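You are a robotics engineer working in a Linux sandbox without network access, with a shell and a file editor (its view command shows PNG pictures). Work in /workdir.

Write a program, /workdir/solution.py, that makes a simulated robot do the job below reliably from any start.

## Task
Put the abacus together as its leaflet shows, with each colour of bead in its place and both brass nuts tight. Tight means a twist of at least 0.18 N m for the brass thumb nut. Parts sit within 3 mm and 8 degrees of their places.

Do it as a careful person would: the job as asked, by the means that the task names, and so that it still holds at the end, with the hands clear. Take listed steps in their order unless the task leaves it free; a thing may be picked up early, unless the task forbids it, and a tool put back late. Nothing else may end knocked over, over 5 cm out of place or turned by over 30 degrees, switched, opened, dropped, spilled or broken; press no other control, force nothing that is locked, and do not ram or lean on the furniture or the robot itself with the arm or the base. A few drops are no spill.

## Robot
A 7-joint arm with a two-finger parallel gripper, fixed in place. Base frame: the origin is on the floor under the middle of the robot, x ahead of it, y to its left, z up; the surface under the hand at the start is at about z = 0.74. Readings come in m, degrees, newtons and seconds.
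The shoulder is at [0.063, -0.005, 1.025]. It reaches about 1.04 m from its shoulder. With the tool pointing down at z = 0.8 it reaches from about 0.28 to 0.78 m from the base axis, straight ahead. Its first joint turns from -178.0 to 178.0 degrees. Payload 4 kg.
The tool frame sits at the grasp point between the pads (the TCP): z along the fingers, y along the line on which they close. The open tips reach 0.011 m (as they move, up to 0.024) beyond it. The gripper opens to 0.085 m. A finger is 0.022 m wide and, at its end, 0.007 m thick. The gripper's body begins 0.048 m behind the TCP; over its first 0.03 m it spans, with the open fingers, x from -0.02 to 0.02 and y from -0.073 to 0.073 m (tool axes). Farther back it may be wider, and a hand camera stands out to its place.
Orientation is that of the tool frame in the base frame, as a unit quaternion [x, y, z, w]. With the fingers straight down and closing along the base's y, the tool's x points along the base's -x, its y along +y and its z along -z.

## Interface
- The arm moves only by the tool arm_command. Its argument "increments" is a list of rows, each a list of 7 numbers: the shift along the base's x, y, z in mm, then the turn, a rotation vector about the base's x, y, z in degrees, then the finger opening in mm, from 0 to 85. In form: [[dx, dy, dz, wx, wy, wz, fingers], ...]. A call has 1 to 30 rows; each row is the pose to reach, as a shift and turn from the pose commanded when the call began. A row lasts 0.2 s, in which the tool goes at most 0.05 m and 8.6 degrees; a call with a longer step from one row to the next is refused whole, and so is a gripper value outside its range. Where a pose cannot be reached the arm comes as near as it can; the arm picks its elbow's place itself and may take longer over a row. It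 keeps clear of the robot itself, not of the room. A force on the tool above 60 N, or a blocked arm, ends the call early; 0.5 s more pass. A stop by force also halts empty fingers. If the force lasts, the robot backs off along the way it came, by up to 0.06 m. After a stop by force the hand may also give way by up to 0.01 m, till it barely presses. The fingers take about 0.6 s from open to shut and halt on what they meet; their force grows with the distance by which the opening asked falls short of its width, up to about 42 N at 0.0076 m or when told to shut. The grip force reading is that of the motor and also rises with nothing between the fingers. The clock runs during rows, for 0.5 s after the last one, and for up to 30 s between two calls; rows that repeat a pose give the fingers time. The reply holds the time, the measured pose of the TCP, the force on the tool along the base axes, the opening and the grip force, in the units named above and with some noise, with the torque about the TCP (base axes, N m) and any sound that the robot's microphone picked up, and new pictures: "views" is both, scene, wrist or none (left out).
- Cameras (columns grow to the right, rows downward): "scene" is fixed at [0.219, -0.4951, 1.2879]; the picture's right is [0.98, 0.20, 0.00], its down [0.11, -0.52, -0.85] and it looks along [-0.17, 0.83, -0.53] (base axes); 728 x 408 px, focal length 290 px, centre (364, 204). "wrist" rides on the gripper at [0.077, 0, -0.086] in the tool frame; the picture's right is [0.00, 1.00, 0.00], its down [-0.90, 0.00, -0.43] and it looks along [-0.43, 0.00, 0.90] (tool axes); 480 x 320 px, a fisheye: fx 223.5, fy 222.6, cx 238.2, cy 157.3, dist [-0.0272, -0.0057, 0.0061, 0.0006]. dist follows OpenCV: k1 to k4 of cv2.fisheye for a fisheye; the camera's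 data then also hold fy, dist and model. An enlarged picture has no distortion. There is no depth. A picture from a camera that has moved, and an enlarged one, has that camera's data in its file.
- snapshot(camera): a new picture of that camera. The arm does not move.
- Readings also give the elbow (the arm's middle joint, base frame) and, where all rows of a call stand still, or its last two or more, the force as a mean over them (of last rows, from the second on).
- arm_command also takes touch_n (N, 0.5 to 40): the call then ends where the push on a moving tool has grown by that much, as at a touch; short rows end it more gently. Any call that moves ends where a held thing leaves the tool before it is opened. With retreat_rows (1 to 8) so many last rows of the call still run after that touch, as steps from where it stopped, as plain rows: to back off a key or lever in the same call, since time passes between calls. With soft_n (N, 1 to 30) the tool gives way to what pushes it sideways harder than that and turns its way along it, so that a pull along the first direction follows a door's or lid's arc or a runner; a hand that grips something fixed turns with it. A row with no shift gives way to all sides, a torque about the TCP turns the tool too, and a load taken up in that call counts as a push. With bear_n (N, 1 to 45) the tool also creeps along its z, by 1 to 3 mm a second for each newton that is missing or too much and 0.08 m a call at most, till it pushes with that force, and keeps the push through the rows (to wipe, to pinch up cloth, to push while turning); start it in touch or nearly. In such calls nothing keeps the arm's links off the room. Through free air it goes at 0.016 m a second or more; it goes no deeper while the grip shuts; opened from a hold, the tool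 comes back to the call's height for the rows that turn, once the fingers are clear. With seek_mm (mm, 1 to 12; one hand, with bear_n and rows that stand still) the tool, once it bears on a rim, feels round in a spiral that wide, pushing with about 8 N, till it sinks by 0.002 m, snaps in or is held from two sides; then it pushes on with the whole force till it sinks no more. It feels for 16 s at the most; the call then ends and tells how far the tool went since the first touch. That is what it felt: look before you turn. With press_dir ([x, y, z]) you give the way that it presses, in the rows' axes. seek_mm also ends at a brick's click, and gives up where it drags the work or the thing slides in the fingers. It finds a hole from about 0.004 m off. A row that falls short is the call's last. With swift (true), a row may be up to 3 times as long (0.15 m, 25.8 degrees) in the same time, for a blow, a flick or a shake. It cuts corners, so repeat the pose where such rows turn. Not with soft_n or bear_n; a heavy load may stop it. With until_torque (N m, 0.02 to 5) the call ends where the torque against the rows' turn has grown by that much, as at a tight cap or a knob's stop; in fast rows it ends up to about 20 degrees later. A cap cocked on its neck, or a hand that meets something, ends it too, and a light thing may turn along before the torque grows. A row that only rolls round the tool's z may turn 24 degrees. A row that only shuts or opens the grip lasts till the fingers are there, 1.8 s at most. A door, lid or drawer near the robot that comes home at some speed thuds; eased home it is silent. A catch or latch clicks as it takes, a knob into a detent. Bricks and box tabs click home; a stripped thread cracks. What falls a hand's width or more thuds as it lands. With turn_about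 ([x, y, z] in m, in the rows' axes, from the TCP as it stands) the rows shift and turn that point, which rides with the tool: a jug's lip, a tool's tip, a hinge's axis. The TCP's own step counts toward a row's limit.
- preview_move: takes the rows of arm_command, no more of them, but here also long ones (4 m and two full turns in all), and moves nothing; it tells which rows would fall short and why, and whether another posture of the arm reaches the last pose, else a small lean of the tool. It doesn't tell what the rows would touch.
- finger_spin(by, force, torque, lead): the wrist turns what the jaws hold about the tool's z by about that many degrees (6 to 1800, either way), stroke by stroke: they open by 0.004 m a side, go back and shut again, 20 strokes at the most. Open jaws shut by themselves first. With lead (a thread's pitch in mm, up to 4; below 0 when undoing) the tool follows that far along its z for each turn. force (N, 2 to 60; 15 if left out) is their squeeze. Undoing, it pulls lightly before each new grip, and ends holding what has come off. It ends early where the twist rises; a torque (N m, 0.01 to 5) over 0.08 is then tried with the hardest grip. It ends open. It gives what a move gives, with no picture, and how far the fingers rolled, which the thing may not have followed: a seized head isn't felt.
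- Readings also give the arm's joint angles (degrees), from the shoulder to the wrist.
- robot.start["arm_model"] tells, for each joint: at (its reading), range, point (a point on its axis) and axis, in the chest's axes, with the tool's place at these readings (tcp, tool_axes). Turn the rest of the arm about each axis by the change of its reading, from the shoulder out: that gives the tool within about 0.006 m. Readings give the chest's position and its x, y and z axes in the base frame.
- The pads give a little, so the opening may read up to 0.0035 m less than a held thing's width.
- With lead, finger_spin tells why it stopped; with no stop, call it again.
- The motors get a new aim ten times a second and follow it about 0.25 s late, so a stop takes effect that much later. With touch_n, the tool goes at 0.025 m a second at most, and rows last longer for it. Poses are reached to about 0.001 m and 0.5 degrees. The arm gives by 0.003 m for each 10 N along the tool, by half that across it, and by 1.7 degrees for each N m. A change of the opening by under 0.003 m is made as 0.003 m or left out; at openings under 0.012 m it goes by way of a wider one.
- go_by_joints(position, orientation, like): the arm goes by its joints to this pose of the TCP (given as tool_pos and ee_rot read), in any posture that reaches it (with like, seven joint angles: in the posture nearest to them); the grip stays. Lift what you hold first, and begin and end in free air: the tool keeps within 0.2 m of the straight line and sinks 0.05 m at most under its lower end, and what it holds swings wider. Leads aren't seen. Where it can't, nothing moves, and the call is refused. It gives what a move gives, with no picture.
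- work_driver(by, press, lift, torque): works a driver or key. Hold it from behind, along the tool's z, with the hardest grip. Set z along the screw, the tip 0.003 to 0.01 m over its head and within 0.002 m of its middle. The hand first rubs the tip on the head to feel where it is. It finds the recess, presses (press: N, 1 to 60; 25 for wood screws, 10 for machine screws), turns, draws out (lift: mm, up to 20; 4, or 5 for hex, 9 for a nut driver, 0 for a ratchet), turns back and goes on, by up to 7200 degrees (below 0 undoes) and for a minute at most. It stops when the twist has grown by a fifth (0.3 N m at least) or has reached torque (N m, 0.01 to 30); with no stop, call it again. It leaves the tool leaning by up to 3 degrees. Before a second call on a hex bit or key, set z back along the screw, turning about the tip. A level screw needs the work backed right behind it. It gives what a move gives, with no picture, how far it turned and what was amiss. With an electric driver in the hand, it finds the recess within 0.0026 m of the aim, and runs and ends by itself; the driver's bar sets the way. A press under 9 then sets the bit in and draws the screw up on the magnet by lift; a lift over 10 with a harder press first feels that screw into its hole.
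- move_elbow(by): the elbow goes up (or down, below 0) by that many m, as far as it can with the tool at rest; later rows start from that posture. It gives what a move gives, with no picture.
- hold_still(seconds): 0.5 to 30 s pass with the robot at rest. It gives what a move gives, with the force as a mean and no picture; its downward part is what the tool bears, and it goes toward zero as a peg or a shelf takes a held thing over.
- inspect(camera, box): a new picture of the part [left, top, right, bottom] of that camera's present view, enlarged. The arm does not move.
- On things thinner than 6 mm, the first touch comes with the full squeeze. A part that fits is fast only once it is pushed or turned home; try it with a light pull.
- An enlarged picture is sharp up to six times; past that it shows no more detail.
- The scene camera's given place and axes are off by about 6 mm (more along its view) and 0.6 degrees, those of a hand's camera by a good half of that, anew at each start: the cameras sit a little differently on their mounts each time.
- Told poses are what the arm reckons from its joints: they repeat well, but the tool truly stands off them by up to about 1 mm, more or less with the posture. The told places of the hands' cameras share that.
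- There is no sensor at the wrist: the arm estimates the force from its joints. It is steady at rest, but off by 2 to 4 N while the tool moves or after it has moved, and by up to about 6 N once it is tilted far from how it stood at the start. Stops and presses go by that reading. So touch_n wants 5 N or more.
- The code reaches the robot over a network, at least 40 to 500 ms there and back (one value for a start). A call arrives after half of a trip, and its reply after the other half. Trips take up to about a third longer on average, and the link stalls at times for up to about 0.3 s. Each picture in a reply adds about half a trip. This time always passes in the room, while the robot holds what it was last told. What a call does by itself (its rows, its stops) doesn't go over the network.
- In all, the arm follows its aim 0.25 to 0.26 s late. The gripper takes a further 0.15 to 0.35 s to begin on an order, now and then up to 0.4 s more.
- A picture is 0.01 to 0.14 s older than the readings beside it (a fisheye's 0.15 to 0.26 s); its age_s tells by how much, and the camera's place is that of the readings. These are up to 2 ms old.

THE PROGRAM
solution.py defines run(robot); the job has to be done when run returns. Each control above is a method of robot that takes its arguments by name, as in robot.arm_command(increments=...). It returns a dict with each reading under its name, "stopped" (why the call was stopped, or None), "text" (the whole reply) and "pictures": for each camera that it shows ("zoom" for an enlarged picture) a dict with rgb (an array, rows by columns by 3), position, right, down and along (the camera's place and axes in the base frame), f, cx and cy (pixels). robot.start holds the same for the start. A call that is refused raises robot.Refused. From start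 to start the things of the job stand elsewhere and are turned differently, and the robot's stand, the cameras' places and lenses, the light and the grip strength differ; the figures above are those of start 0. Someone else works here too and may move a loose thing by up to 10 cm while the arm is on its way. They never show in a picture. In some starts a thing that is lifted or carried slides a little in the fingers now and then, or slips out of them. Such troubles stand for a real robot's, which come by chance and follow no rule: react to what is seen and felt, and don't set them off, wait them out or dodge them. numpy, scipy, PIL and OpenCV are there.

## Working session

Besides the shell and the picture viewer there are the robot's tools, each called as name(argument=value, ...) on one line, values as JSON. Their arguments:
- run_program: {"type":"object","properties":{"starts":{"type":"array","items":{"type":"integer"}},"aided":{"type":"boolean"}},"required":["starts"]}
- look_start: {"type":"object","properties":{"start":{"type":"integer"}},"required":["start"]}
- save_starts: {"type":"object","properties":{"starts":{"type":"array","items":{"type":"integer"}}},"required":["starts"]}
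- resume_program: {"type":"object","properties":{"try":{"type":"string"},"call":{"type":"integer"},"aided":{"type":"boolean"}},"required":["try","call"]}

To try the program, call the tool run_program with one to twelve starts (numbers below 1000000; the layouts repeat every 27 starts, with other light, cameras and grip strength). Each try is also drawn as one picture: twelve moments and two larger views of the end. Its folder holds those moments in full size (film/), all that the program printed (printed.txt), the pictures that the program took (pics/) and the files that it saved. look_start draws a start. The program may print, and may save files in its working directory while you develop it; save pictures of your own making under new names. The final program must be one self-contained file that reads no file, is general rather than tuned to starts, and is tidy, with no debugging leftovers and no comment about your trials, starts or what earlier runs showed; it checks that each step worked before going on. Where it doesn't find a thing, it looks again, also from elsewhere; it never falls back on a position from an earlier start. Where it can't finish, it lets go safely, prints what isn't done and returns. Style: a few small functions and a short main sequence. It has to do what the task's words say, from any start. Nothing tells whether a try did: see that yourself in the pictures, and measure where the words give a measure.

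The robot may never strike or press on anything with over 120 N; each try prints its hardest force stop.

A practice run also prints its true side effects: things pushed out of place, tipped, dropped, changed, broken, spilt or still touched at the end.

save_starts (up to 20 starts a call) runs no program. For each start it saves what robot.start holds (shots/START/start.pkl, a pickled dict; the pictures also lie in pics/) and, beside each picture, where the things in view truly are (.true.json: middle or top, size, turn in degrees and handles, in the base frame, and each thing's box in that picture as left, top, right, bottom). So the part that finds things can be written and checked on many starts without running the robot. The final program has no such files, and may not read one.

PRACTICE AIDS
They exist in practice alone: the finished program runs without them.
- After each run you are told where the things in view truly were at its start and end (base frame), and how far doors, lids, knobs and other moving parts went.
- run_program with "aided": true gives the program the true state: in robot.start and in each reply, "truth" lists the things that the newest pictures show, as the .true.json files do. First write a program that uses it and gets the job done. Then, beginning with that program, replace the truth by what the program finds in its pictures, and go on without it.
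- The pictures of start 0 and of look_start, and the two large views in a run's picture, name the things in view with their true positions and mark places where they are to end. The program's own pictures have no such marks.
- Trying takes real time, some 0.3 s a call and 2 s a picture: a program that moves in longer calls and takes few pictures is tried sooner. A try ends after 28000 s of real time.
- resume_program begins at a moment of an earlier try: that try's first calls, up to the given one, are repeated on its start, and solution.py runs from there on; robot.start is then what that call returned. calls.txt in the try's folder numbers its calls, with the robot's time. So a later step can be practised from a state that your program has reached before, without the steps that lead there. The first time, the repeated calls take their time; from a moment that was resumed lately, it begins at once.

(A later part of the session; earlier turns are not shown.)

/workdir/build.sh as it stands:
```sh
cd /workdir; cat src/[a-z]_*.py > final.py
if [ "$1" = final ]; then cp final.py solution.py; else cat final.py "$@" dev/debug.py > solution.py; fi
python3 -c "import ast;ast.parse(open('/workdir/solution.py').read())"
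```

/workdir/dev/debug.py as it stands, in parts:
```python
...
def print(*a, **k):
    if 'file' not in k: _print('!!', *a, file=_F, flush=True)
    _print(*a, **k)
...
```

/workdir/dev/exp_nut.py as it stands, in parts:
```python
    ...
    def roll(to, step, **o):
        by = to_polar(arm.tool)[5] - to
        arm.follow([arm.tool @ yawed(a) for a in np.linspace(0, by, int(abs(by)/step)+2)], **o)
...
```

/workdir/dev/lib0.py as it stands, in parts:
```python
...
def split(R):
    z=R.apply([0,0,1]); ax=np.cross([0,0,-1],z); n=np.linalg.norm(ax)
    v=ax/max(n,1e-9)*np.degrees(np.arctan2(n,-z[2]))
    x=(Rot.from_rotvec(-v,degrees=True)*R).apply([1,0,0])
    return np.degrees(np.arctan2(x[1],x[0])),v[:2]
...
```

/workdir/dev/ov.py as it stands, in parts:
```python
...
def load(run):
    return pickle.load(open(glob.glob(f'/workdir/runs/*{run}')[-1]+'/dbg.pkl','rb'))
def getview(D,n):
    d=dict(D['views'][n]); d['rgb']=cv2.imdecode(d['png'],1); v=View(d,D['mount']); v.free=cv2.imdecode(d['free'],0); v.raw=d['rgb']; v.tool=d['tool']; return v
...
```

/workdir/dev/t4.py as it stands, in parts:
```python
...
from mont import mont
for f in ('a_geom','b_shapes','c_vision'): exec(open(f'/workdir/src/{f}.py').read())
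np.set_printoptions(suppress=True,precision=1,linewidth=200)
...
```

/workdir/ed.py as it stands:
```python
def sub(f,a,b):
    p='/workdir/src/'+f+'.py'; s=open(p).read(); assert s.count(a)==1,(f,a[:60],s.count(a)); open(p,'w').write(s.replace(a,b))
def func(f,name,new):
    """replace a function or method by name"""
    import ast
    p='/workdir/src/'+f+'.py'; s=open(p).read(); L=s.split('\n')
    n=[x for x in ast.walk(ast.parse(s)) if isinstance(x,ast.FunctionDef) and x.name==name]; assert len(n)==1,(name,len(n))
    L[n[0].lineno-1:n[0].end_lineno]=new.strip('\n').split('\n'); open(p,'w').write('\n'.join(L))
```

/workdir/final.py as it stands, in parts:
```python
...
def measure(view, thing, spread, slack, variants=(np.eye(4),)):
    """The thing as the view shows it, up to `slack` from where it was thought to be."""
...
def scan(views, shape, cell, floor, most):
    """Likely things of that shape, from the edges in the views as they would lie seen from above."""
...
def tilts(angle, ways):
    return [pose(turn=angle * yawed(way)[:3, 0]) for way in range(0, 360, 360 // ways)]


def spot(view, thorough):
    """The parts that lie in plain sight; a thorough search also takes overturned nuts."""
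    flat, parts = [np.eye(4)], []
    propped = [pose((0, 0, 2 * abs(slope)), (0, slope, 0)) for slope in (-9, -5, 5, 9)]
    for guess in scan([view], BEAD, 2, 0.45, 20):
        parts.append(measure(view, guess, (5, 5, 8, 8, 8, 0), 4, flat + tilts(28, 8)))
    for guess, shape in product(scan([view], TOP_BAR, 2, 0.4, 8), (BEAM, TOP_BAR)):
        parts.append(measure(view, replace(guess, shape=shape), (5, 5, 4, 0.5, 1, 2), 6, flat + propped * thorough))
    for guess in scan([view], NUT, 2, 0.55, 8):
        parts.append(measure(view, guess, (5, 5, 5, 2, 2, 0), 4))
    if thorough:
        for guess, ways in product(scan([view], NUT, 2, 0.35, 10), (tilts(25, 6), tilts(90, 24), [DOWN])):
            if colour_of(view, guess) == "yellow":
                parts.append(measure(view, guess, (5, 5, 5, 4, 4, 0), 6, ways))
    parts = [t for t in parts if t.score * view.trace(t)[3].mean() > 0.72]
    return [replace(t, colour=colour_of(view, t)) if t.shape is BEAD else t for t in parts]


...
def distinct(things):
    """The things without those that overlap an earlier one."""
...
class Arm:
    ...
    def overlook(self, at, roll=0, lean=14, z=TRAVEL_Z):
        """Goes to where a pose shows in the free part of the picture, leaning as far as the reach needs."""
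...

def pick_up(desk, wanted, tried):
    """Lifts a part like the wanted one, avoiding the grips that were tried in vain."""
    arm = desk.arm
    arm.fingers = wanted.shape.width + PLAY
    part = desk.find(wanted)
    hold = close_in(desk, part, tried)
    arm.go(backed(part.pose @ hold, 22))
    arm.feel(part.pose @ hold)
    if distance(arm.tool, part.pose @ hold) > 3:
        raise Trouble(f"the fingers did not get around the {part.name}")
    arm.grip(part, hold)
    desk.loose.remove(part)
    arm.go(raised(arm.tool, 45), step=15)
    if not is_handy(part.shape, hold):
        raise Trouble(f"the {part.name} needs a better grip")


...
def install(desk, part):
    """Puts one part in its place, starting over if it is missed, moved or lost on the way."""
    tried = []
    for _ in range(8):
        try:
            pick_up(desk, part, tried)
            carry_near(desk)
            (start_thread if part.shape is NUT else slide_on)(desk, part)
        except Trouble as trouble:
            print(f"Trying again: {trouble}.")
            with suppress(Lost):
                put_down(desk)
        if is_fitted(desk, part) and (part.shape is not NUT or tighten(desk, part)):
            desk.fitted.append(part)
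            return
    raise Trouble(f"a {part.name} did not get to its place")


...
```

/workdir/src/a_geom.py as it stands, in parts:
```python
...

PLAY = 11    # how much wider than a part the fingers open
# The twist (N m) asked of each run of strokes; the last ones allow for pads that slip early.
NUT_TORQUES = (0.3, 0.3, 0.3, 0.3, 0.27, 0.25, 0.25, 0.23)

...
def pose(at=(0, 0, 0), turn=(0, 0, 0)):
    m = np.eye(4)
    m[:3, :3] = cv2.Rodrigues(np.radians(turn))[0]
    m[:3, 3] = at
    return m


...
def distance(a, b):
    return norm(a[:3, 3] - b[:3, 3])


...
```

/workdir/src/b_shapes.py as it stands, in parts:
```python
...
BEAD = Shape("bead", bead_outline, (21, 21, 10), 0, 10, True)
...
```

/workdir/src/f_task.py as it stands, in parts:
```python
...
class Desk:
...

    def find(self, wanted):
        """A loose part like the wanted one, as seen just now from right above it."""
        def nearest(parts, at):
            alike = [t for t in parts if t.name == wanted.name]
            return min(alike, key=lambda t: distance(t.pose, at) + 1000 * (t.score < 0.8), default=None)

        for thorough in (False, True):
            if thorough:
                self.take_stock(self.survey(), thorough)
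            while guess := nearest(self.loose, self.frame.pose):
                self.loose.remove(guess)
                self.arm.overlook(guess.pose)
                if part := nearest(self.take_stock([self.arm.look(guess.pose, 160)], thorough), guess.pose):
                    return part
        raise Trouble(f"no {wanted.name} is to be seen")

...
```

View /workdir/tmp/a.png

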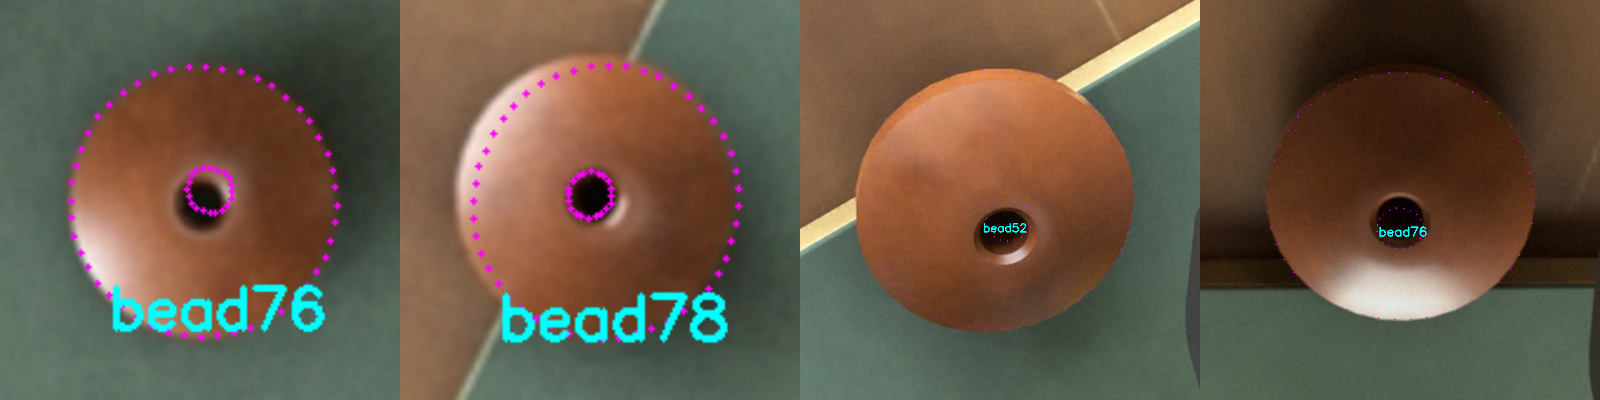

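```bash
cd /workdir && export OMP_NUM_THREADS=1; python3 - <<'E'
from ed import *
sub('c_vision','''    for guess in scan([view], BEAD, 2, 0.45, 20):
        parts.append(measure(view, guess, (5, 5, 8, 8, 8, 0), 4, flat + tilts(28, 8)))
''','''    for guess, ways in product(scan([view], BEAD, 2, 0.45, 20), (flat, tilts(28, 8))):
        parts.append(measure(view, guess, (5, 5, 8, 8, 8, 0), 4, ways))
''')
sub('f_task','''    def find(self, wanted):
        """A loose part like the wanted one, as seen just now from right above it."""''','''    def find(self, wanted, roll):
        """A loose part like the wanted one, as seen just now from above with the hand at that roll."""''')
sub('f_task','self.arm.overlook(guess.pose)','self.arm.overlook(guess.pose, roll)')
sub('g_steps','''def pick_up(desk, wanted, tried):
    """Lifts a part like the wanted one, avoiding the grips that were tried in vain."""
    arm = desk.arm
    arm.fingers = wanted.shape.width + PLAY
    part = desk.find(wanted)
    hold''','''def pick_up(desk, part, tried):
    """Lifts a loose part, avoiding the grips that were tried in vain."""
    arm = desk.arm
    arm.fingers = part.shape.width + PLAY
    hold''')
sub('g_steps','''    for _ in range(8):
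        try:
            pick_up(desk, part, tried)
''','''    for roll in LOOK_ROLLS:
        try:
            pick_up(desk, desk.find(part, roll), tried)
''')
sub('a_geom','''PLAY = 11    # how much wider than a part the fingers open
''','''PLAY = 11    # how much wider than a part the fingers open
LOOK_ROLLS = (0, 15, -15, 30, -30, 45, -45, 0)    # each attempt at a part looks at it from another side
''')
E
sh build.sh
cat > tmp/q.py <<'E'
import sys; sys.path.insert(0,'dev')
from ov import *
import glob,re
from multiprocessing import Pool
def job(r):
    D=load(r.split('/')[-2]); out=[]; low=[]
    # views used for overlooks: those with spot measures after the survey
    ns=sorted({m[0] for m in D['meas'] if m[1]=='spot' and m[0]>=12})
    P=[(m[0],m[5],m[6],m[2]) for m in D['meas'] if m[1]=='pinpoint']
    for n in ns:
        q=[p for p in P if p[0]==n+1]
        if not q: continue
        _,T,sc,name=max(q,key=lambda p:p[2])
        if sc<.7: continue
        v=getview(D,n); S=distinct(sorted(spot(v,False),key=lambda t:-t.score))
        S=[t for t in S if distance(t.pose,T)<25 and t.shape.name==name]
        if not S: out.append(f'{n} {name} missed'); continue
        t=S[0]; d=(t.pose-T)[:3,3]; a=np.degrees(np.arccos(min(1,t.pose[:3,2]@T[:3,2]))); low.append(t.score)
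        if abs(d).max()>5.5 or a>7 or t.score<.85: out.append(f'{n} {name} d{d} a{a:.0f} sc{t.score:.2f}/{sc:.2f}')
    return f'{r[5:17]} {len(low)} {out}'
R=sorted(glob.glob('runs/02[235]_*/dbg.pkl'))
for s in Pool(4).map(job,R,1): print(s)
E
time python3 tmp/q.py
```

```text
022_start15/ 20 []
022_start4/d 19 []
023_start11/ 21 []
023_start19/ 19 []
023_start2/d 20 []
023_start22/ 19 []
023_start23/ 19 []
023_start3/d 19 []
023_start33/ 19 []
023_start5/d 19 []
025_start13/ 18 []
025_start17/ 19 ['30 nut d[1.3 1.3 5.9] a1 sc0.98/0.85']
025_start35/ 19 ['22 top bar d[ 0.   0.4 -0.8] a0 sc0.85/0.87']
025_start62/ 19 []
real	1m22.977s
user	2m39.663s
sys	0m1.850s
```

```bash
cd /workdir && sh build.sh final && cp -r src src_final1 && awk 'length>120{print FILENAME": "FNR}' solution.py; python3 - <<'E'
import ast,re,collections
s=open('/workdir/solution.py').read(); t=ast.parse(s)
names=[]
for n in ast.walk(t):
    if isinstance(n,(ast.FunctionDef,ast.ClassDef)): names.append(n.name)
    if isinstance(n,(ast.Import,ast.ImportFrom)): names+=[a.asname or a.name for a in n.names]
for n in t.body:
    if isinstance(n,ast.Assign): names+=[x.id for tg in n.targets for x in ast.walk(tg) if isinstance(x,ast.Name)]
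print('used once:',[n for n in names if len(re.findall(r'\b'+n+r'\b',s))<2])
for f in ast.walk(t):
    if isinstance(f,ast.FunctionDef):
        st={x.id for x in ast.walk(f) if isinstance(x,ast.Name) and isinstance(x.ctx,ast.Store)}|{a.arg for a in f.args.args}
        ld={x.id for x in ast.walk(f) if isinstance(x,ast.Name) and isinstance(x.ctx,ast.Load)}
        if st-ld-{'_','self'}: print(f.name,st-ld)
print('longest',sorted(((f.end_lineno-f.lineno+1,f.name) for f in ast.walk(t) if isinstance(f,ast.FunctionDef)))[-5:])
print([l for l in s.split('\n') if '#' in l and '-----' not in l])
print(re.findall(r'open\(|truth|pickle|import os',s), len(s.split('\n')))
E
grep -n -B3 -A2 -- '# -----' solution.py | grep -A2 -B3 -- '-----' | head -60
```

```text
used once: []
longest [(16, 'spot'), (17, 'line_up'), (19, 'solve'), (19, 'tighten'), (21, 'slide_on')]
['# The frame: places along its row, and heights over its foot.', 'PLAY = 11    # how much wider than a part the fingers open', 'LOOK_ROLLS = (0, 15, -15, 30, -30, 45, -45, 0)    # each attempt at a part looks at it from another side', '# The twist (N m) asked of each run of strokes; the last ones allow for pads that slip early.', "# An outline is an array of rows (point, direction) in the thing's own frame, as seen from `eye`.", '# A solid is (pose of its middle, half sizes, is_round): a box or an upright cylinder.', '    half: tuple            # half of its length, width and height', '    scan_z: float          # own height of the edges by which it is sought from above', '    origin_z: float        # height of its origin over the mat', '    score: float = 0       # share of its outline that the picture shows', '        self.held = None    # the part between the fingers, with its pose in the tool frame', '# Where the hand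 stands for a survey: azimuth, radius and lean.', '        self.loose = []     # parts that lie about', '        self.fitted = []    # parts on the frame, with their poses in its coordinates']
[] 1043
39-    """A part has left the fingers."""
40-
41-
42:# ---------------------------------------------------------------- geometry
43-
44-def pose(at=(0, 0, 0), turn=(0, 0, 0)):
--
146-    return within_reach(to_polar(raised(tool, TRAVEL_Z - tool[2, 3])))
147-
148-
149:# ---------------------------------------------------------------- shapes
150-# An outline is an array of rows (point, direction) in the thing's own frame, as seen from `eye`.
151-# A solid is (pose of its middle, half sizes, is_round): a box or an upright cylinder.
--
300-    return np.vstack([finger, np.multiply(finger, (1, -1, 1, 1)), body])
301-
302-
303:# ---------------------------------------------------------------- vision
304-
305-def sample(image, uv):
--
500-    return [replace(t, colour=colour_of(view, t)) if t.shape is BEAD else t for t in parts]
501-
502-
503:# ---------------------------------------------------------------- room for the hand
504-
505-def clearance(tools, opening, solids):
--
564-    return kept
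565-
566-
567:# ---------------------------------------------------------------- the arm
568-
569-class Arm:
--
691-        self.held = replace(found, pose=inv(self.tool) @ found.pose)
692-
693-
694:# ---------------------------------------------------------------- what lies on the desk
695-
696-# Where the hand stands for a survey: azimuth, radius and lean.
--
830-        return hold
831-
832-
833:# ---------------------------------------------------------------- the steps
834-
835-def close_in(desk, part, tried):
```

run_program(starts=[1088,1120,1151,1173,1202,1215,1243,1276,1305,1343,1376,1393])

```text
start 1088: the program ran to its end; ended at 1151 s after 484 calls; force stops 0; side effects: none; picture: runs/026_start1088/film.png
truly, at the start (base frame, m): abacus frame middle [0.576, 0.231, 0.854], turned 47.0 degrees; brown bead middle [0.361, 0.288, 0.759], turned 0.0 degrees; yellow bead middle [0.659, 0.143, 0.759], turned -101.0 degrees; brown bead middle [0.584, 0.042, 0.759], turned 39.0 degrees; brown bead middle [0.529, 0.359, 0.759], turned -73.0 degrees; yellow bead middle [0.225, 0.392, 0.759], turned -91.0 degrees; brown bead middle [0.593, 0.105, 0.759], turned -145.0 degrees; brown bead middle [0.551, 0.47, 0.759], turned -34.0 degrees; yellow bead middle [0.785, 0.234, 0.759], turned -151.0 degrees; brown bead middle [0.857, 0.006, 0.759], turned -18.0 degrees; brown bead middle [0.366, 0.543, 0.759], turned -12.0 degrees; yellow bead middle [0.61, 0.4, 0.759], turned -98.0 degrees; brown bead middle [0.436, 0.326, 0.759], turned 118.0 degrees; red bead middle [0.654, -0.033, 0.759], turned 159.0 degrees; red bead middle [0.282, 0.476, 0.759], turned 6.0 degrees; red bead middle [0.749, 0.133, 0.759], turned 180.0 degrees
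truly, at the end (base frame, m): abacus frame middle [0.576, 0.231, 0.854], turned 47.0 degrees; brown bead middle [0.543, 0.194, 0.83], turned -10.0 degrees; yellow bead middle [0.577, 0.231, 0.79], turned -73.0 degrees; brown bead middle [0.61, 0.267, 0.81], turned 84.0 degrees; brown bead middle [0.609, 0.268, 0.79], turned -46.0 degrees; yellow bead middle [0.577, 0.231, 0.85], turned -93.0 degrees; brown bead middle [0.543, 0.195, 0.79], turned -27.0 degrees; brown bead middle [0.61, 0.267, 0.83], turned -29.0 degrees; yellow bead middle [0.576, 0.231, 0.83], turned -124.0 degrees; brown bead middle [0.543, 0.194, 0.85], turned 31.0 degrees; brown bead middle [0.61, 0.268, 0.85], turned -23.0 degrees; yellow bead middle [0.577, 0.231, 0.81], turned -106.0 degrees; brown bead middle [0.542, 0.194, 0.81], turned 129.0 degrees; red bead middle [0.576, 0.231, 0.906], turned -153.0 degrees; red bead middle [0.61, 0.268, 0.906], turned -8.0 degrees; red bead middle [0.542, 0.194, 0.906], turned -146.0 degrees
Trying again: the yellow bead does not lie as it was seen.
The abacus is together and both nuts are tight.

start 1120: the program ran to its end; ended at 1229 s after 480 calls; force stops 0; side effects: none; picture: runs/026_start1120/film.png
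truly, at the start (base frame, m): abacus frame middle [0.549, 0.286, 0.854], turned -45.0 degrees; brown bead middle [0.401, 0.161, 0.759], turned -3.0 degrees; yellow bead middle [0.716, 0.101, 0.759], turned 31.0 degrees; brown bead middle [0.342, 0.222, 0.759], turned 160.0 degrees; brown bead middle [0.447, 0.569, 0.759], turned -114.0 degrees; yellow bead middle [0.286, 0.431, 0.759], turned 65.0 degrees; brown bead middle [0.576, 0.125, 0.759], turned -135.0 degrees; brown bead middle [0.231, 0.325, 0.759], turned 30.0 degrees; yellow bead middle [0.469, 0.233, 0.759], turned 147.0 degrees; brown bead middle [0.609, -0.042, 0.759], turned 16.0 degrees; brown bead middle [0.216, 0.484, 0.759], turned -37.0 degrees; yellow bead middle [0.684, 0.152, 0.759], turned 145.0 degrees; brown bead middle [0.55, 0.396, 0.759], turned 71.0 degrees; red bead middle [0.657, 0.282, 0.759], turned 152.0 degrees; red bead middle [0.294, 0.546, 0.759], turned 6.0 degrees; red bead middle [0.861, 0.163, 0.759], turned -118.0 degrees
truly, at the end (base frame, m): abacus frame middle [0.55, 0.287, 0.854], turned -45.0 degrees; brown bead middle [0.586, 0.252, 0.81], turned -82.0 degrees; yellow bead middle [0.55, 0.287, 0.83], turned -43.0 degrees; brown bead middle [0.515, 0.323, 0.81], turned 75.0 degrees; brown bead middle [0.585, 0.252, 0.83], turned 162.0 degrees; yellow bead middle [0.55, 0.287, 0.85], turned -41.0 degrees; brown bead middle [0.515, 0.323, 0.79], turned 180.0 degrees; brown bead middle [0.514, 0.323, 0.83], turned -77.0 degrees; yellow bead middle [0.55, 0.287, 0.79], turned 81.0 degrees; brown bead middle [0.586, 0.252, 0.85], turned -42.0 degrees; brown bead middle [0.514, 0.322, 0.85], turned -157.0 degrees; yellow bead middle [0.55, 0.287, 0.81], turned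 115.0 degrees; brown bead middle [0.585, 0.252, 0.79], turned -19.0 degrees; red bead middle [0.585, 0.252, 0.906], turned 47.0 degrees; red bead middle [0.515, 0.322, 0.906], turned -101.0 degrees; red bead middle [0.55, 0.287, 0.906], turned 151.0 degrees
The abacus is together and both nuts are tight.

start 1151: the program ran to its end; ended at 1364 s after 501 calls; force stops 0; side effects: none; picture: runs/026_start1151/film.png
truly, at the start (base frame, m): abacus frame middle [0.514, 0.392, 0.854], turned -45.0 degrees; brown bead middle [0.121, 0.519, 0.759], turned 176.0 degrees; yellow bead middle [0.703, 0.169, 0.759], turned 53.0 degrees; brown bead middle [0.566, 0.463, 0.759], turned 22.0 degrees; brown bead middle [0.428, 0.303, 0.759], turned 98.0 degrees; yellow bead middle [0.308, 0.403, 0.759], turned 51.0 degrees; brown bead middle [0.732, 0.075, 0.759], turned 94.0 degrees; brown bead middle [0.297, 0.605, 0.759], turned 24.0 degrees; yellow bead middle [0.596, 0.206, 0.759], turned -161.0 degrees; brown bead middle [0.682, -0.004, 0.751], turned -100.0 degrees; brown bead middle [0.37, 0.722, 0.759], turned -51.0 degrees; yellow bead middle [0.409, 0.214, 0.759], turned -129.0 degrees; brown bead middle [0.367, 0.564, 0.759], turned 151.0 degrees; red bead middle [0.595, 0.099, 0.759], turned -141.0 degrees; red bead middle [0.336, 0.289, 0.759], turned -171.0 degrees; red bead middle [0.799, 0.106, 0.75], turned -57.0 degrees
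truly, at the end (base frame, m): abacus frame middle [0.516, 0.394, 0.854], turned -44.0 degrees; brown bead middle [0.552, 0.36, 0.85], turned 25.0 degrees; yellow bead middle [0.516, 0.395, 0.85], turned -14.0 degrees; brown bead middle [0.552, 0.36, 0.79], turned -109.0 degrees; brown bead middle [0.48, 0.429, 0.79], turned -130.0 degrees; yellow bead middle [0.516, 0.394, 0.83], turned -59.0 degrees; brown bead middle [0.48, 0.43, 0.83], turned -116.0 degrees; brown bead middle [0.48, 0.43, 0.81], turned 77.0 degrees; yellow bead middle [0.516, 0.395, 0.79], turned 145.0 degrees; brown bead middle [0.48, 0.43, 0.85], turned 74.0 degrees; brown bead middle [0.552, 0.36, 0.83], turned -142.0 degrees; yellow bead middle [0.516, 0.395, 0.81], turned 151.0 degrees; brown bead middle [0.552, 0.36, 0.81], turned 43.0 degrees; red bead middle [0.516, 0.395, 0.906], turned 159.0 degrees; red bead middle [0.552, 0.36, 0.906], turned 100.0 degrees; red bead middle [0.479, 0.429, 0.906], turned 111.0 degrees
Trying again: the brown bead does not lie as it was seen.
The abacus is together and both nuts are tight.

start 1173: the program ran to its end; ended at 1294 s after 480 calls; force stops 0; side effects: none; picture: runs/026_start1173/film.png
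truly, at the start (base frame, m): abacus frame middle [0.508, 0.208, 0.854], turned -126.0 degrees; brown bead middle [0.17, 0.389, 0.754], turned 120.0 degrees; yellow bead middle [0.797, 0.008, 0.759], turned 154.0 degrees; brown bead middle [0.557, 0.008, 0.759], turned -90.0 degrees; brown bead middle [0.354, 0.456, 0.759], turned -50.0 degrees; yellow bead middle [0.337, 0.267, 0.759], turned 84.0 degrees; brown bead middle [0.895, 0.126, 0.759], turned 65.0 degrees; brown bead middle [0.397, 0.332, 0.759], turned -3.0 degrees; yellow bead middle [0.642, 0.167, 0.759], turned 31.0 degrees; brown bead middle [0.652, -0.095, 0.759], turned -30.0 degrees; brown bead middle [0.483, 0.341, 0.759], turned -65.0 degrees; yellow bead middle [0.665, -0.033, 0.759], turned 134.0 degrees; brown bead middle [0.313, 0.515, 0.759], turned -143.0 degrees; red bead middle [0.611, 0.11, 0.759], turned -134.0 degrees; red bead middle [0.26, 0.451, 0.759], turned 21.0 degrees; red bead middle [0.751, 0.1, 0.759], turned -87.0 degrees
truly, at the end (base frame, m): abacus frame middle [0.506, 0.209, 0.854], turned -127.0 degrees; brown bead middle [0.476, 0.169, 0.85], turned 151.0 degrees; yellow bead middle [0.506, 0.209, 0.85], turned -153.0 degrees; brown bead middle [0.476, 0.169, 0.81], turned -36.0 degrees; brown bead middle [0.536, 0.249, 0.81], turned -66.0 degrees; yellow bead middle [0.506, 0.209, 0.81], turned 79.0 degrees; brown bead middle [0.536, 0.249, 0.85], turned 71.0 degrees; brown bead middle [0.536, 0.249, 0.79], turned 2.0 degrees; yellow bead middle [0.506, 0.209, 0.79], turned 56.0 degrees; brown bead middle [0.476, 0.169, 0.83], turned -29.0 degrees; brown bead middle [0.476, 0.169, 0.79], turned -18.0 degrees; yellow bead middle [0.506, 0.209, 0.83], turned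 -167.0 degrees; brown bead middle [0.536, 0.249, 0.83], turned -149.0 degrees; red bead middle [0.476, 0.169, 0.906], turned -95.0 degrees; red bead middle [0.536, 0.249, 0.906], turned 14.0 degrees; red bead middle [0.506, 0.209, 0.906], turned -50.0 degrees
The abacus is together and both nuts are tight.

start 1202: the program ran to its end; ended at 1400 s after 486 calls; force stops 0; side effects: none; picture: runs/026_start1202/film.png
truly, at the start (base frame, m): abacus frame middle [0.62, 0.286, 0.854], turned -45.0 degrees; brown bead middle [0.372, 0.294, 0.759], turned 54.0 degrees; yellow bead middle [0.875, 0.008, 0.759], turned 37.0 degrees; brown bead middle [0.72, 0.305, 0.759], turned 104.0 degrees; brown bead middle [0.508, 0.573, 0.759], turned 126.0 degrees; yellow bead middle [0.64, 0.382, 0.759], turned -15.0 degrees; brown bead middle [0.622, 0.054, 0.759], turned -50.0 degrees; brown bead middle [0.482, 0.145, 0.759], turned -106.0 degrees; yellow bead middle [0.504, 0.251, 0.759], turned 176.0 degrees; brown bead middle [0.778, -0.126, 0.75], turned -47.0 degrees; brown bead middle [0.339, 0.44, 0.759], turned -39.0 degrees; yellow bead middle [0.769, -0.033, 0.759], turned 100.0 degrees; brown bead middle [0.406, 0.514, 0.759], turned -106.0 degrees; red bead middle [0.701, -0.007, 0.759], turned -141.0 degrees; red bead middle [0.273, 0.421, 0.759], turned -104.0 degrees; red bead middle [0.827, 0.058, 0.759], turned 43.0 degrees
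truly, at the end (base frame, m): abacus frame middle [0.62, 0.287, 0.854], turned -45.0 degrees; brown bead middle [0.585, 0.322, 0.81], turned -38.0 degrees; yellow bead middle [0.62, 0.287, 0.85], turned 9.0 degrees; brown bead middle [0.655, 0.252, 0.79], turned 53.0 degrees; brown bead middle [0.656, 0.251, 0.83], turned 29.0 degrees; yellow bead middle [0.62, 0.286, 0.79], turned -89.0 degrees; brown bead middle [0.655, 0.252, 0.81], turned -99.0 degrees; brown bead middle [0.585, 0.322, 0.79], turned 173.0 degrees; yellow bead middle [0.62, 0.286, 0.81], turned 124.0 degrees; brown bead middle [0.585, 0.322, 0.85], turned -53.0 degrees; brown bead middle [0.656, 0.251, 0.85], turned -124.0 degrees; yellow bead middle [0.62, 0.287, 0.83], turned 63.0 degrees; brown bead middle [0.585, 0.322, 0.83], turned 143.0 degrees; red bead middle [0.655, 0.251, 0.906], turned 172.0 degrees; red bead middle [0.584, 0.322, 0.906], turned 150.0 degrees; red bead middle [0.62, 0.287, 0.906], turned -2.0 degrees
The abacus is together and both nuts are tight.

start 1215: the program ran to its end; ended at 1208 s after 474 calls; force stops 0; side effects: none; picture: runs/026_start1215/film.png
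truly, at the start (base frame, m): abacus frame middle [0.514, 0.322, 0.854], turned -45.0 degrees; brown bead middle [0.289, 0.384, 0.759], turned 99.0 degrees; yellow bead middle [0.619, -0.063, 0.759], turned -48.0 degrees; brown bead middle [0.525, 0.111, 0.759], turned 64.0 degrees; brown bead middle [0.351, 0.423, 0.759], turned -131.0 degrees; yellow bead middle [0.312, 0.502, 0.759], turned 87.0 degrees; brown bead middle [0.377, 0.18, 0.759], turned 121.0 degrees; brown bead middle [0.3, 0.252, 0.759], turned -35.0 degrees; yellow bead middle [0.507, 0.045, 0.759], turned 18.0 degrees; brown bead middle [0.667, 0.161, 0.759], turned 153.0 degrees; brown bead middle [0.24, 0.435, 0.759], turned -21.0 degrees; yellow bead middle [0.818, 0.24, 0.75], turned 79.0 degrees; brown bead middle [0.43, 0.595, 0.759], turned -37.0 degrees; red bead middle [0.684, 0.036, 0.759], turned 119.0 degrees; red bead middle [0.174, 0.375, 0.759], turned 81.0 degrees; red bead middle [0.724, 0.105, 0.759], turned -62.0 degrees
truly, at the end (base frame, m): abacus frame middle [0.514, 0.322, 0.854], turned -45.0 degrees; brown bead middle [0.479, 0.357, 0.83], turned -28.0 degrees; yellow bead middle [0.514, 0.321, 0.85], turned -94.0 degrees; brown bead middle [0.549, 0.286, 0.81], turned -37.0 degrees; brown bead middle [0.549, 0.286, 0.79], turned 104.0 degrees; yellow bead middle [0.514, 0.321, 0.79], turned -15.0 degrees; brown bead middle [0.479, 0.357, 0.79], turned 47.0 degrees; brown bead middle [0.55, 0.286, 0.83], turned -124.0 degrees; yellow bead middle [0.514, 0.321, 0.81], turned -31.0 degrees; brown bead middle [0.479, 0.357, 0.81], turned 99.0 degrees; brown bead middle [0.479, 0.357, 0.85], turned -147.0 degrees; yellow bead middle [0.514, 0.322, 0.83], turned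 -18.0 degrees; brown bead middle [0.55, 0.287, 0.85], turned -131.0 degrees; red bead middle [0.514, 0.322, 0.906], turned 76.0 degrees; red bead middle [0.479, 0.357, 0.906], turned -37.0 degrees; red bead middle [0.549, 0.287, 0.906], turned -123.0 degrees
The abacus is together and both nuts are tight.

start 1243: the program ran to its end; ended at 949 s after 532 calls; force stops 0; side effects: ab bead on the floor; picture: runs/026_start1243/film.png
truly, at the start (base frame, m): abacus frame middle [0.585, 0.251, 0.854], turned -45.0 degrees; brown bead middle [0.371, 0.187, 0.759], turned 126.0 degrees; yellow bead middle [0.759, -0.079, 0.759], turned -129.0 degrees; brown bead middle [0.561, 0.027, 0.759], turned -49.0 degrees; brown bead middle [0.494, 0.169, 0.759], turned 149.0 degrees; yellow bead middle [0.328, 0.283, 0.759], turned 168.0 degrees; brown bead middle [0.666, 0.064, 0.759], turned -40.0 degrees; brown bead middle [0.367, 0.471, 0.759], turned 173.0 degrees; yellow bead middle [0.708, 0.262, 0.759], turned 43.0 degrees; brown bead middle [0.817, -0.045, 0.759], turned 84.0 degrees; brown bead middle [0.231, 0.432, 0.759], turned -3.0 degrees; yellow bead middle [0.637, 0.303, 0.759], turned 156.0 degrees; brown bead middle [0.597, 0.362, 0.759], turned -106.0 degrees; red bead middle [0.709, -0.121, 0.759], turned -107.0 degrees; red bead middle [0.204, 0.358, 0.759], turned 161.0 degrees; red bead middle [0.772, 0.064, 0.759], turned -67.0 degrees
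truly, at the end (base frame, m): abacus frame middle [0.585, 0.251, 0.854], turned -45.0 degrees; brown bead middle [0.549, 0.286, 0.81], turned 65.0 degrees; yellow bead middle [0.585, 0.251, 0.85], turned 165.0 degrees; brown bead middle [0.62, 0.215, 0.83], turned -100.0 degrees; brown bead middle [0.549, 0.286, 0.79], turned 89.0 degrees; yellow bead middle [0.585, 0.251, 0.83], turned 80.0 degrees; brown bead middle [0.62, 0.216, 0.81], turned -53.0 degrees; brown bead middle [0.55, 0.286, 0.83], turned 68.0 degrees; yellow bead middle [0.585, 0.251, 0.81], turned -8.0 degrees; brown bead middle [0.62, 0.215, 0.85], turned 39.0 degrees; brown bead middle [0.549, 0.287, 0.85], turned -122.0 degrees; yellow bead middle [0.584, 0.252, 0.79], turned 63.0 degrees; brown bead middle [0.62, 0.215, 0.79], turned 117.0 degrees; red bead middle [0.62, 0.215, 0.906], turned -151.0 degrees; red bead middle [0.585, 0.251, 0.906], turned 40.0 degrees; white beam middle [0.584, 0.251, 0.888], turned 135.0 degrees
Trying again: the brown bead does not lie as it was seen.
Trying again: a part slipped out of the fingers.
Trying again: a part slipped out of the fingers.
Trying again: no red bead is to be seen.
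Trying again: no red bead is to be seen.
Trying again: no red bead is to be seen.
Trying again: no red bead is to be seen.
Trying again: no red bead is to be seen.
Trying again: no red bead is to be seen.
Trying again: no red bead is to be seen.
Stopped: a red bead did not get to its place. Not done: red bead, top bar, nut, nut

start 1276: the program ran to its end; ended at 1255 s after 475 calls; force stops 0; side effects: none; picture: runs/026_start1276/film.png
truly, at the start (base frame, m): abacus frame middle [0.514, 0.251, 0.854], turned -45.0 degrees; brown bead middle [0.535, 0.325, 0.759], turned -131.0 degrees; yellow bead middle [0.657, -0.129, 0.759], turned 104.0 degrees; brown bead middle [0.5, 0.031, 0.759], turned -105.0 degrees; brown bead middle [0.281, 0.213, 0.759], turned 152.0 degrees; yellow bead middle [0.305, 0.378, 0.759], turned -114.0 degrees; brown bead middle [0.611, 0.02, 0.759], turned 49.0 degrees; brown bead middle [0.498, 0.387, 0.759], turned 54.0 degrees; yellow bead middle [0.751, 0.001, 0.759], turned -24.0 degrees; brown bead middle [0.573, -0.026, 0.759], turned 131.0 degrees; brown bead middle [0.358, 0.584, 0.759], turned -150.0 degrees; yellow bead middle [0.638, 0.256, 0.759], turned -115.0 degrees; brown bead middle [0.281, 0.509, 0.759], turned 75.0 degrees; red bead middle [0.623, 0.091, 0.759], turned 132.0 degrees; red bead middle [0.177, 0.439, 0.759], turned 106.0 degrees; red bead middle [0.392, 0.174, 0.759], turned 163.0 degrees
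truly, at the end (base frame, m): abacus frame middle [0.514, 0.251, 0.854], turned -45.0 degrees; brown bead middle [0.549, 0.216, 0.79], turned 146.0 degrees; yellow bead middle [0.514, 0.251, 0.85], turned 82.0 degrees; brown bead middle [0.549, 0.215, 0.81], turned -136.0 degrees; brown bead middle [0.478, 0.287, 0.81], turned 49.0 degrees; yellow bead middle [0.514, 0.251, 0.81], turned 148.0 degrees; brown bead middle [0.549, 0.216, 0.83], turned -16.0 degrees; brown bead middle [0.478, 0.286, 0.79], turned 14.0 degrees; yellow bead middle [0.514, 0.25, 0.83], turned -67.0 degrees; brown bead middle [0.478, 0.287, 0.83], turned 79.0 degrees; brown bead middle [0.479, 0.286, 0.85], turned 113.0 degrees; yellow bead middle [0.514, 0.251, 0.79], turned -178.0 degrees; brown bead middle [0.549, 0.215, 0.85], turned -41.0 degrees; red bead middle [0.514, 0.251, 0.906], turned 86.0 degrees; red bead middle [0.479, 0.286, 0.906], turned -12.0 degrees; red bead middle [0.549, 0.216, 0.906], turned 87.0 degrees
The abacus is together and both nuts are tight.

start 1305: the program ran to its end; ended at 1166 s after 471 calls; force stops 0; side effects: none; picture: runs/026_start1305/film.png
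truly, at the start (base frame, m): abacus frame middle [0.585, 0.251, 0.854], turned -45.0 degrees; brown bead middle [0.64, 0.295, 0.759], turned 118.0 degrees; yellow bead middle [0.61, 0.047, 0.759], turned 137.0 degrees; brown bead middle [0.612, -0.045, 0.759], turned 137.0 degrees; brown bead middle [0.344, 0.385, 0.759], turned -114.0 degrees; yellow bead middle [0.433, 0.624, 0.75], turned 3.0 degrees; brown bead middle [0.699, 0.149, 0.759], turned -174.0 degrees; brown bead middle [0.481, 0.213, 0.759], turned -88.0 degrees; yellow bead middle [0.863, 0.152, 0.759], turned 115.0 degrees; brown bead middle [0.813, -0.016, 0.759], turned -140.0 degrees; brown bead middle [0.393, 0.284, 0.759], turned 120.0 degrees; yellow bead middle [0.578, 0.362, 0.759], turned -83.0 degrees; brown bead middle [0.473, 0.083, 0.759], turned -100.0 degrees; red bead middle [0.713, 0.035, 0.759], turned -48.0 degrees; red bead middle [0.249, 0.353, 0.759], turned -87.0 degrees; red bead middle [0.556, 0.101, 0.759], turned 60.0 degrees
truly, at the end (base frame, m): abacus frame middle [0.586, 0.252, 0.854], turned -45.0 degrees; brown bead middle [0.621, 0.217, 0.79], turned -10.0 degrees; yellow bead middle [0.585, 0.252, 0.81], turned 101.0 degrees; brown bead middle [0.62, 0.216, 0.85], turned 97.0 degrees; brown bead middle [0.551, 0.287, 0.83], turned 142.0 degrees; yellow bead middle [0.586, 0.252, 0.85], turned -87.0 degrees; brown bead middle [0.621, 0.217, 0.81], turned 162.0 degrees; brown bead middle [0.551, 0.288, 0.79], turned -139.0 degrees; yellow bead middle [0.586, 0.252, 0.83], turned 38.0 degrees; brown bead middle [0.551, 0.288, 0.85], turned 167.0 degrees; brown bead middle [0.551, 0.288, 0.81], turned 35.0 degrees; yellow bead middle [0.586, 0.252, 0.79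], turned 162.0 degrees; brown bead middle [0.621, 0.217, 0.83], turned -163.0 degrees; red bead middle [0.586, 0.252, 0.906], turned -94.0 degrees; red bead middle [0.551, 0.288, 0.906], turned 166.0 degrees; red bead middle [0.621, 0.217, 0.906], turned 0.0 degrees
The abacus is together and both nuts are tight.

start 1343: the program ran to its end; ended at 1244 s after 488 calls; force stops 0; side effects: none; picture: runs/026_start1343/film.png
truly, at the start (base frame, m): abacus frame middle [0.585, 0.251, 0.854], turned -45.0 degrees; brown bead middle [0.587, 0.363, 0.759], turned -16.0 degrees; yellow bead middle [0.775, 0.056, 0.759], turned -4.0 degrees; brown bead middle [0.628, 0.042, 0.759], turned 144.0 degrees; brown bead middle [0.36, 0.328, 0.759], turned 89.0 degrees; yellow bead middle [0.361, 0.192, 0.759], turned 2.0 degrees; brown bead middle [0.91, 0.135, 0.753], turned -137.0 degrees; brown bead middle [0.502, 0.563, 0.75], turned -41.0 degrees; yellow bead middle [0.824, 0.005, 0.759], turned -136.0 degrees; brown bead middle [0.537, 0.022, 0.759], turned 111.0 degrees; brown bead middle [0.273, 0.339, 0.759], turned 117.0 degrees; yellow bead middle [0.674, 0.1, 0.759], turned 156.0 degrees; brown bead middle [0.207, 0.364, 0.759], turned 143.0 degrees; red bead middle [0.666, -0.042, 0.759], turned -141.0 degrees; red bead middle [0.31, 0.253, 0.759], turned 161.0 degrees; red bead middle [0.576, 0.111, 0.759], turned 36.0 degrees
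truly, at the end (base frame, m): abacus frame middle [0.585, 0.251, 0.854], turned -45.0 degrees; brown bead middle [0.621, 0.216, 0.79], turned -129.0 degrees; yellow bead middle [0.585, 0.251, 0.83], turned -32.0 degrees; brown bead middle [0.55, 0.287, 0.79], turned 112.0 degrees; brown bead middle [0.55, 0.287, 0.81], turned -2.0 degrees; yellow bead middle [0.585, 0.251, 0.81], turned -84.0 degrees; brown bead middle [0.62, 0.216, 0.85], turned -14.0 degrees; brown bead middle [0.55, 0.287, 0.83], turned -131.0 degrees; yellow bead middle [0.585, 0.252, 0.85], turned 178.0 degrees; brown bead middle [0.62, 0.215, 0.81], turned 61.0 degrees; brown bead middle [0.62, 0.216, 0.83], turned 57.0 degrees; yellow bead middle [0.585, 0.252, 0.79], turned 118.0 degrees; brown bead middle [0.55, 0.286, 0.85], turned 23.0 degrees; red bead middle [0.55, 0.286, 0.906], turned 172.0 degrees; red bead middle [0.585, 0.251, 0.906], turned 78.0 degrees; red bead middle [0.62, 0.215, 0.906], turned -10.0 degrees
Trying again: the brown bead needs a better grip.
The abacus is together and both nuts are tight.

start 1376: the program ran to its end; ended at 1448 s after 537 calls; force stops 0; side effects: none; picture: runs/026_start1376/film.png
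truly, at the start (base frame, m): abacus frame middle [0.585, 0.251, 0.854], turned -45.0 degrees; brown bead middle [0.448, 0.571, 0.759], turned 178.0 degrees; yellow bead middle [0.814, -0.08, 0.752], turned -112.0 degrees; brown bead middle [0.696, -0.094, 0.759], turned 167.0 degrees; brown bead middle [0.231, 0.423, 0.759], turned 149.0 degrees; yellow bead middle [0.462, 0.382, 0.759], turned 130.0 degrees; brown bead middle [0.508, 0.083, 0.759], turned -140.0 degrees; brown bead middle [0.304, 0.225, 0.753], turned -127.0 degrees; yellow bead middle [0.708, 0.126, 0.759], turned -161.0 degrees; brown bead middle [0.574, 0.011, 0.759], turned 83.0 degrees; brown bead middle [0.382, 0.209, 0.759], turned 66.0 degrees; yellow bead middle [0.923, 0.134, 0.75], turned 85.0 degrees; brown bead middle [0.652, 0.286, 0.759], turned 130.0 degrees; red bead middle [0.666, -0.042, 0.759], turned -141.0 degrees; red bead middle [0.339, 0.298, 0.759], turned 115.0 degrees; red bead middle [0.667, 0.064, 0.759], turned 62.0 degrees
truly, at the end (base frame, m): abacus frame middle [0.585, 0.251, 0.854], turned -45.0 degrees; brown bead middle [0.55, 0.286, 0.83], turned 74.0 degrees; yellow bead middle [0.585, 0.251, 0.85], turned -109.0 degrees; brown bead middle [0.62, 0.216, 0.85], turned 136.0 degrees; brown bead middle [0.55, 0.286, 0.85], turned 41.0 degrees; yellow bead middle [0.585, 0.251, 0.81], turned -11.0 degrees; brown bead middle [0.55, 0.286, 0.79], turned 165.0 degrees; brown bead middle [0.62, 0.216, 0.83], turned 57.0 degrees; yellow bead middle [0.585, 0.25, 0.79], turned 147.0 degrees; brown bead middle [0.55, 0.286, 0.81], turned 26.0 degrees; brown bead middle [0.62, 0.216, 0.81], turned -18.0 degrees; yellow bead middle [0.585, 0.251, 0.83], turned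 12.0 degrees; brown bead middle [0.62, 0.216, 0.79], turned 34.0 degrees; red bead middle [0.55, 0.286, 0.906], turned 173.0 degrees; red bead middle [0.584, 0.251, 0.906], turned 26.0 degrees; red bead middle [0.62, 0.216, 0.906], turned 16.0 degrees
Trying again: the brown bead needs a better grip.
Trying again: a part slipped out of the fingers.
Trying again: the nut does not lie as it was seen.
Trying again: the nut needs a better grip.
The abacus is together and both nuts are tight.

start 1393: the program ran to its end; ended at 1338 s after 558 calls; force stops 0; side effects: none; picture: runs/026_start1393/film.png
truly, at the start (base frame, m): abacus frame middle [0.549, 0.357, 0.854], turned -45.0 degrees; brown bead middle [0.311, 0.32, 0.759], turned 175.0 degrees; yellow bead middle [0.645, -0.01, 0.759], turned 61.0 degrees; brown bead middle [0.58, 0.169, 0.759], turned -65.0 degrees; brown bead middle [0.31, 0.616, 0.759], turned 90.0 degrees; yellow bead middle [0.387, 0.366, 0.759], turned 153.0 degrees; brown bead middle [0.424, 0.24, 0.759], turned 129.0 degrees; brown bead middle [0.447, 0.175, 0.759], turned -123.0 degrees; yellow bead middle [0.573, 0.047, 0.759], turned -30.0 degrees; brown bead middle [0.819, 0.105, 0.759], turned -57.0 degrees; brown bead middle [0.404, 0.71, 0.753], turned -73.0 degrees; yellow bead middle [0.716, 0.166, 0.759], turned 156.0 degrees; brown bead middle [0.435, 0.322, 0.759], turned 59.0 degrees; red bead middle [0.695, -0.067, 0.75], turned 166.0 degrees; red bead middle [0.233, 0.552, 0.759], turned 90.0 degrees; red bead middle [0.532, 0.231, 0.759], turned 24.0 degrees
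truly, at the end (base frame, m): abacus frame middle [0.55, 0.358, 0.854], turned -44.0 degrees; brown bead middle [0.585, 0.322, 0.83], turned 85.0 degrees; yellow bead middle [0.55, 0.357, 0.85], turned 5.0 degrees; brown bead middle [0.585, 0.323, 0.81], turned -118.0 degrees; brown bead middle [0.514, 0.393, 0.83], turned -3.0 degrees; yellow bead middle [0.55, 0.358, 0.79], turned 56.0 degrees; brown bead middle [0.515, 0.393, 0.79], turned 16.0 degrees; brown bead middle [0.514, 0.393, 0.81], turned 164.0 degrees; yellow bead middle [0.55, 0.358, 0.83], turned -84.0 degrees; brown bead middle [0.514, 0.393, 0.85], turned -142.0 degrees; brown bead middle [0.585, 0.322, 0.85], turned -82.0 degrees; yellow bead middle [0.55, 0.357, 0.81], turned 92.0 degrees; brown bead middle [0.585, 0.322, 0.79], turned 6.0 degrees; red bead middle [0.514, 0.393, 0.906], turned 166.0 degrees; red bead middle [0.55, 0.358, 0.906], turned -57.0 degrees; red bead middle [0.585, 0.323, 0.906], turned -11.0 degrees
Trying again: a part slipped out of the fingers.
Trying again: the brown bead needs a better grip.
Trying again: a part slipped out of the fingers.
Trying again: the nut needs a better grip.
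The abacus is together and both nuts are tight.
```

```bash
cd /workdir; ls runs/026_start1243 runs/026_start1243/film | tr '\n' ' '; echo; head -3 runs/026_start1243/calls.txt | cut -c1-300; grep -n -i -E "left the tool|thud|sound" runs/026_start*/calls.txt | cut -c1-300 | head -20; cat dev/ends.py
```

```text
runs/026_start1243: calls.txt film film.png pics printed.txt solution.py  runs/026_start1243/film: 00_0s.png 01_42s.png 02_88s.png 03_131s.png 04_164s.png 05_233s.png 06_289s.png 07_402s.png 08_502s.png 09_689s.png 10_816s.png 11_949s.png 
1 0.1 s snapshot
2 2.6 s arm_command
3 10.7 s go_by_joints
"""last two wrist views of each run + the scene's end"""
import sys; sys.path.insert(0,'/workdir/dev')
from ov import *
ims=[]
for d in sorted(glob.glob(f'/workdir/runs/{sys.argv[1]}*')):
    im=cv2.imread(d+'/film.png'); print(d[-12:],im.shape)
```

View /workdir/runs/026_start1243/film.png

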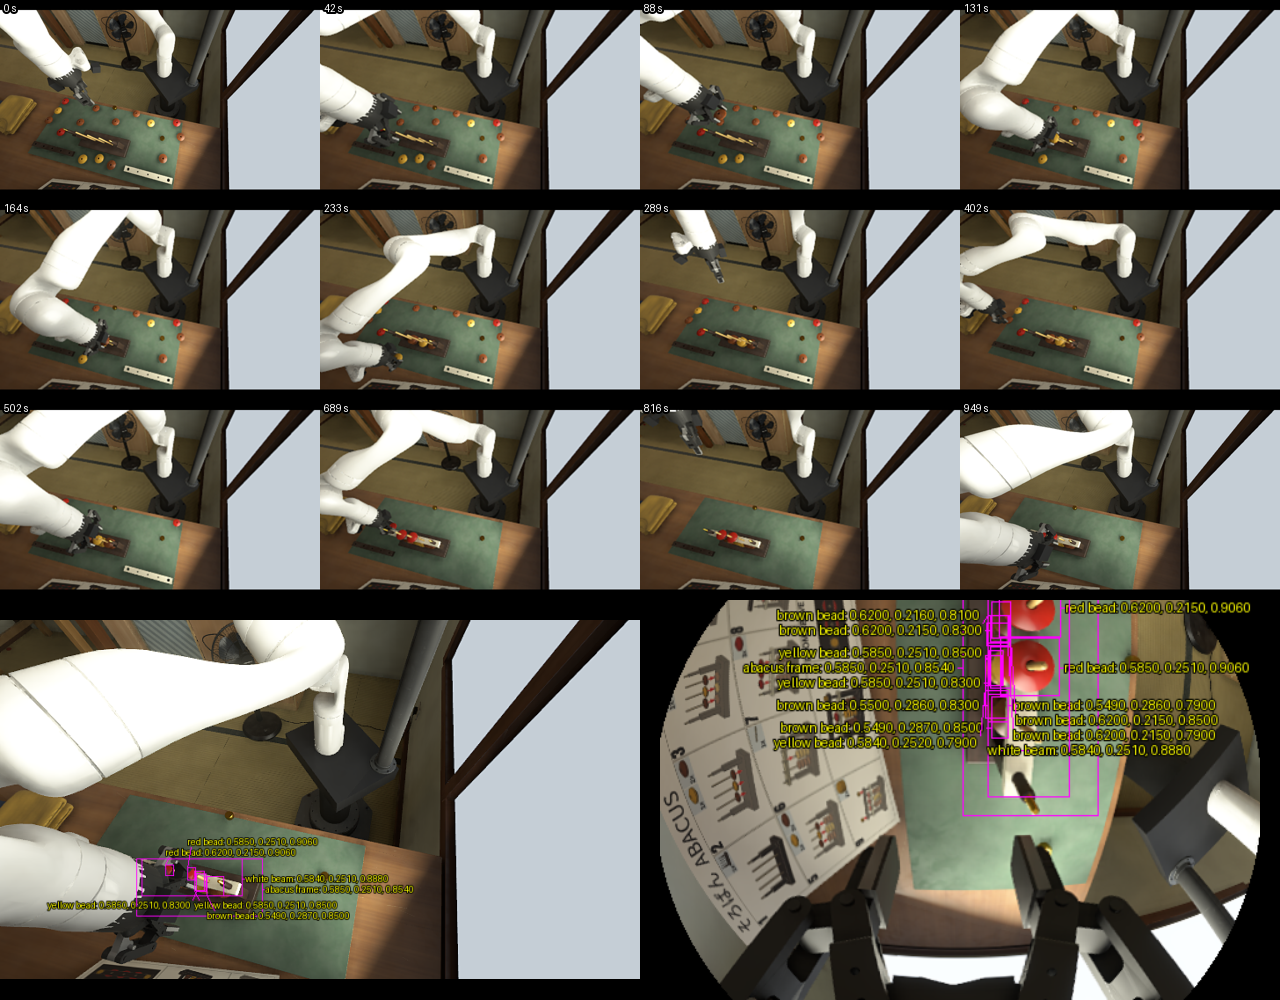

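```bash
cd /workdir && awk '$2>520 && $2<640' runs/026_start1243/calls.txt | awk '{printf "%s:%s:%s ", $1,$2,substr($4,1,3)}'; echo; ls runs/026_start1243/pics | grep -v json | wc -l; ls runs/026_start1243/pics | sed -n '1,4p;150,156p'; python3 - <<'E'
import json,glob
fs=sorted(glob.glob('/workdir/runs/026_start1243/pics/*.json'))
print(len(fs), open(fs[-1]).read()[:400])
E
```

```text
290:521.1:arm 291:522.3:arm 292:529.0:arm 293:530.2:arm 294:530.3:ins 295:532.0:arm 296:532.1:ins 297:533.5:arm 298:534.7:arm 299:537.1:arm 300:537.2:ins 301:540.8:arm 302:542.5:arm 303:544.3:arm 304:545.9:arm 305:546.0:ins 306:549.1:arm 307:549.3:ins 308:553.6:arm 309:553.7:ins 310:555.6:arm 311:557.7:arm 312:559.8:arm 313:561.4:arm 314:562.7:arm 315:564.3:arm 316:568.3:arm 317:568.5:ins 318:570.2:arm 319:570.3:ins 320:573.7:arm 321:573.8:ins 322:577.9:arm 323:578.0:ins 324:580.0:arm 325:582.0:arm 326:584.3:arm 327:585.9:arm 328:588.1:arm 329:592.4:arm 330:592.5:ins 331:594.2:arm 332:594.3:ins 333:595.5:arm 334:597.7:arm 335:597.9:ins 336:600.6:arm 337:602.5:arm 338:604.2:arm 339:605.8:arm 340:605.9:ins 341:611.0:arm 342:611.1:ins 343:615.2:arm 344:615.4:ins 345:617.4:arm 346:619.4:arm 347:621.2:arm 348:622.9:arm 349:625.1:arm 350:630.3:arm 351:630.4:ins 352:632.2:arm 353:632.3:ins 354:633.5:arm 355:635.7:arm 356:635.8:ins 357:638.5:arm 
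195
000_scene.json
000_scene.png
000_wrist.json
000_wrist.png
259_zoom.png
266_zoom.json
266_zoom.png
268_zoom.json
268_zoom.png
271_zoom.json
271_zoom.png
195 {"position": [0.6169, 0.2952, 1.1255], "right": [-0.7067, -0.7075, 0.0022], "down": [-0.638, 0.6387, 0.4302], "along": [-0.3058, 0.3026, -0.9027], "f": 934.8, "cx": -25.8, "cy": 527.2, "age_s": 0.211}
```

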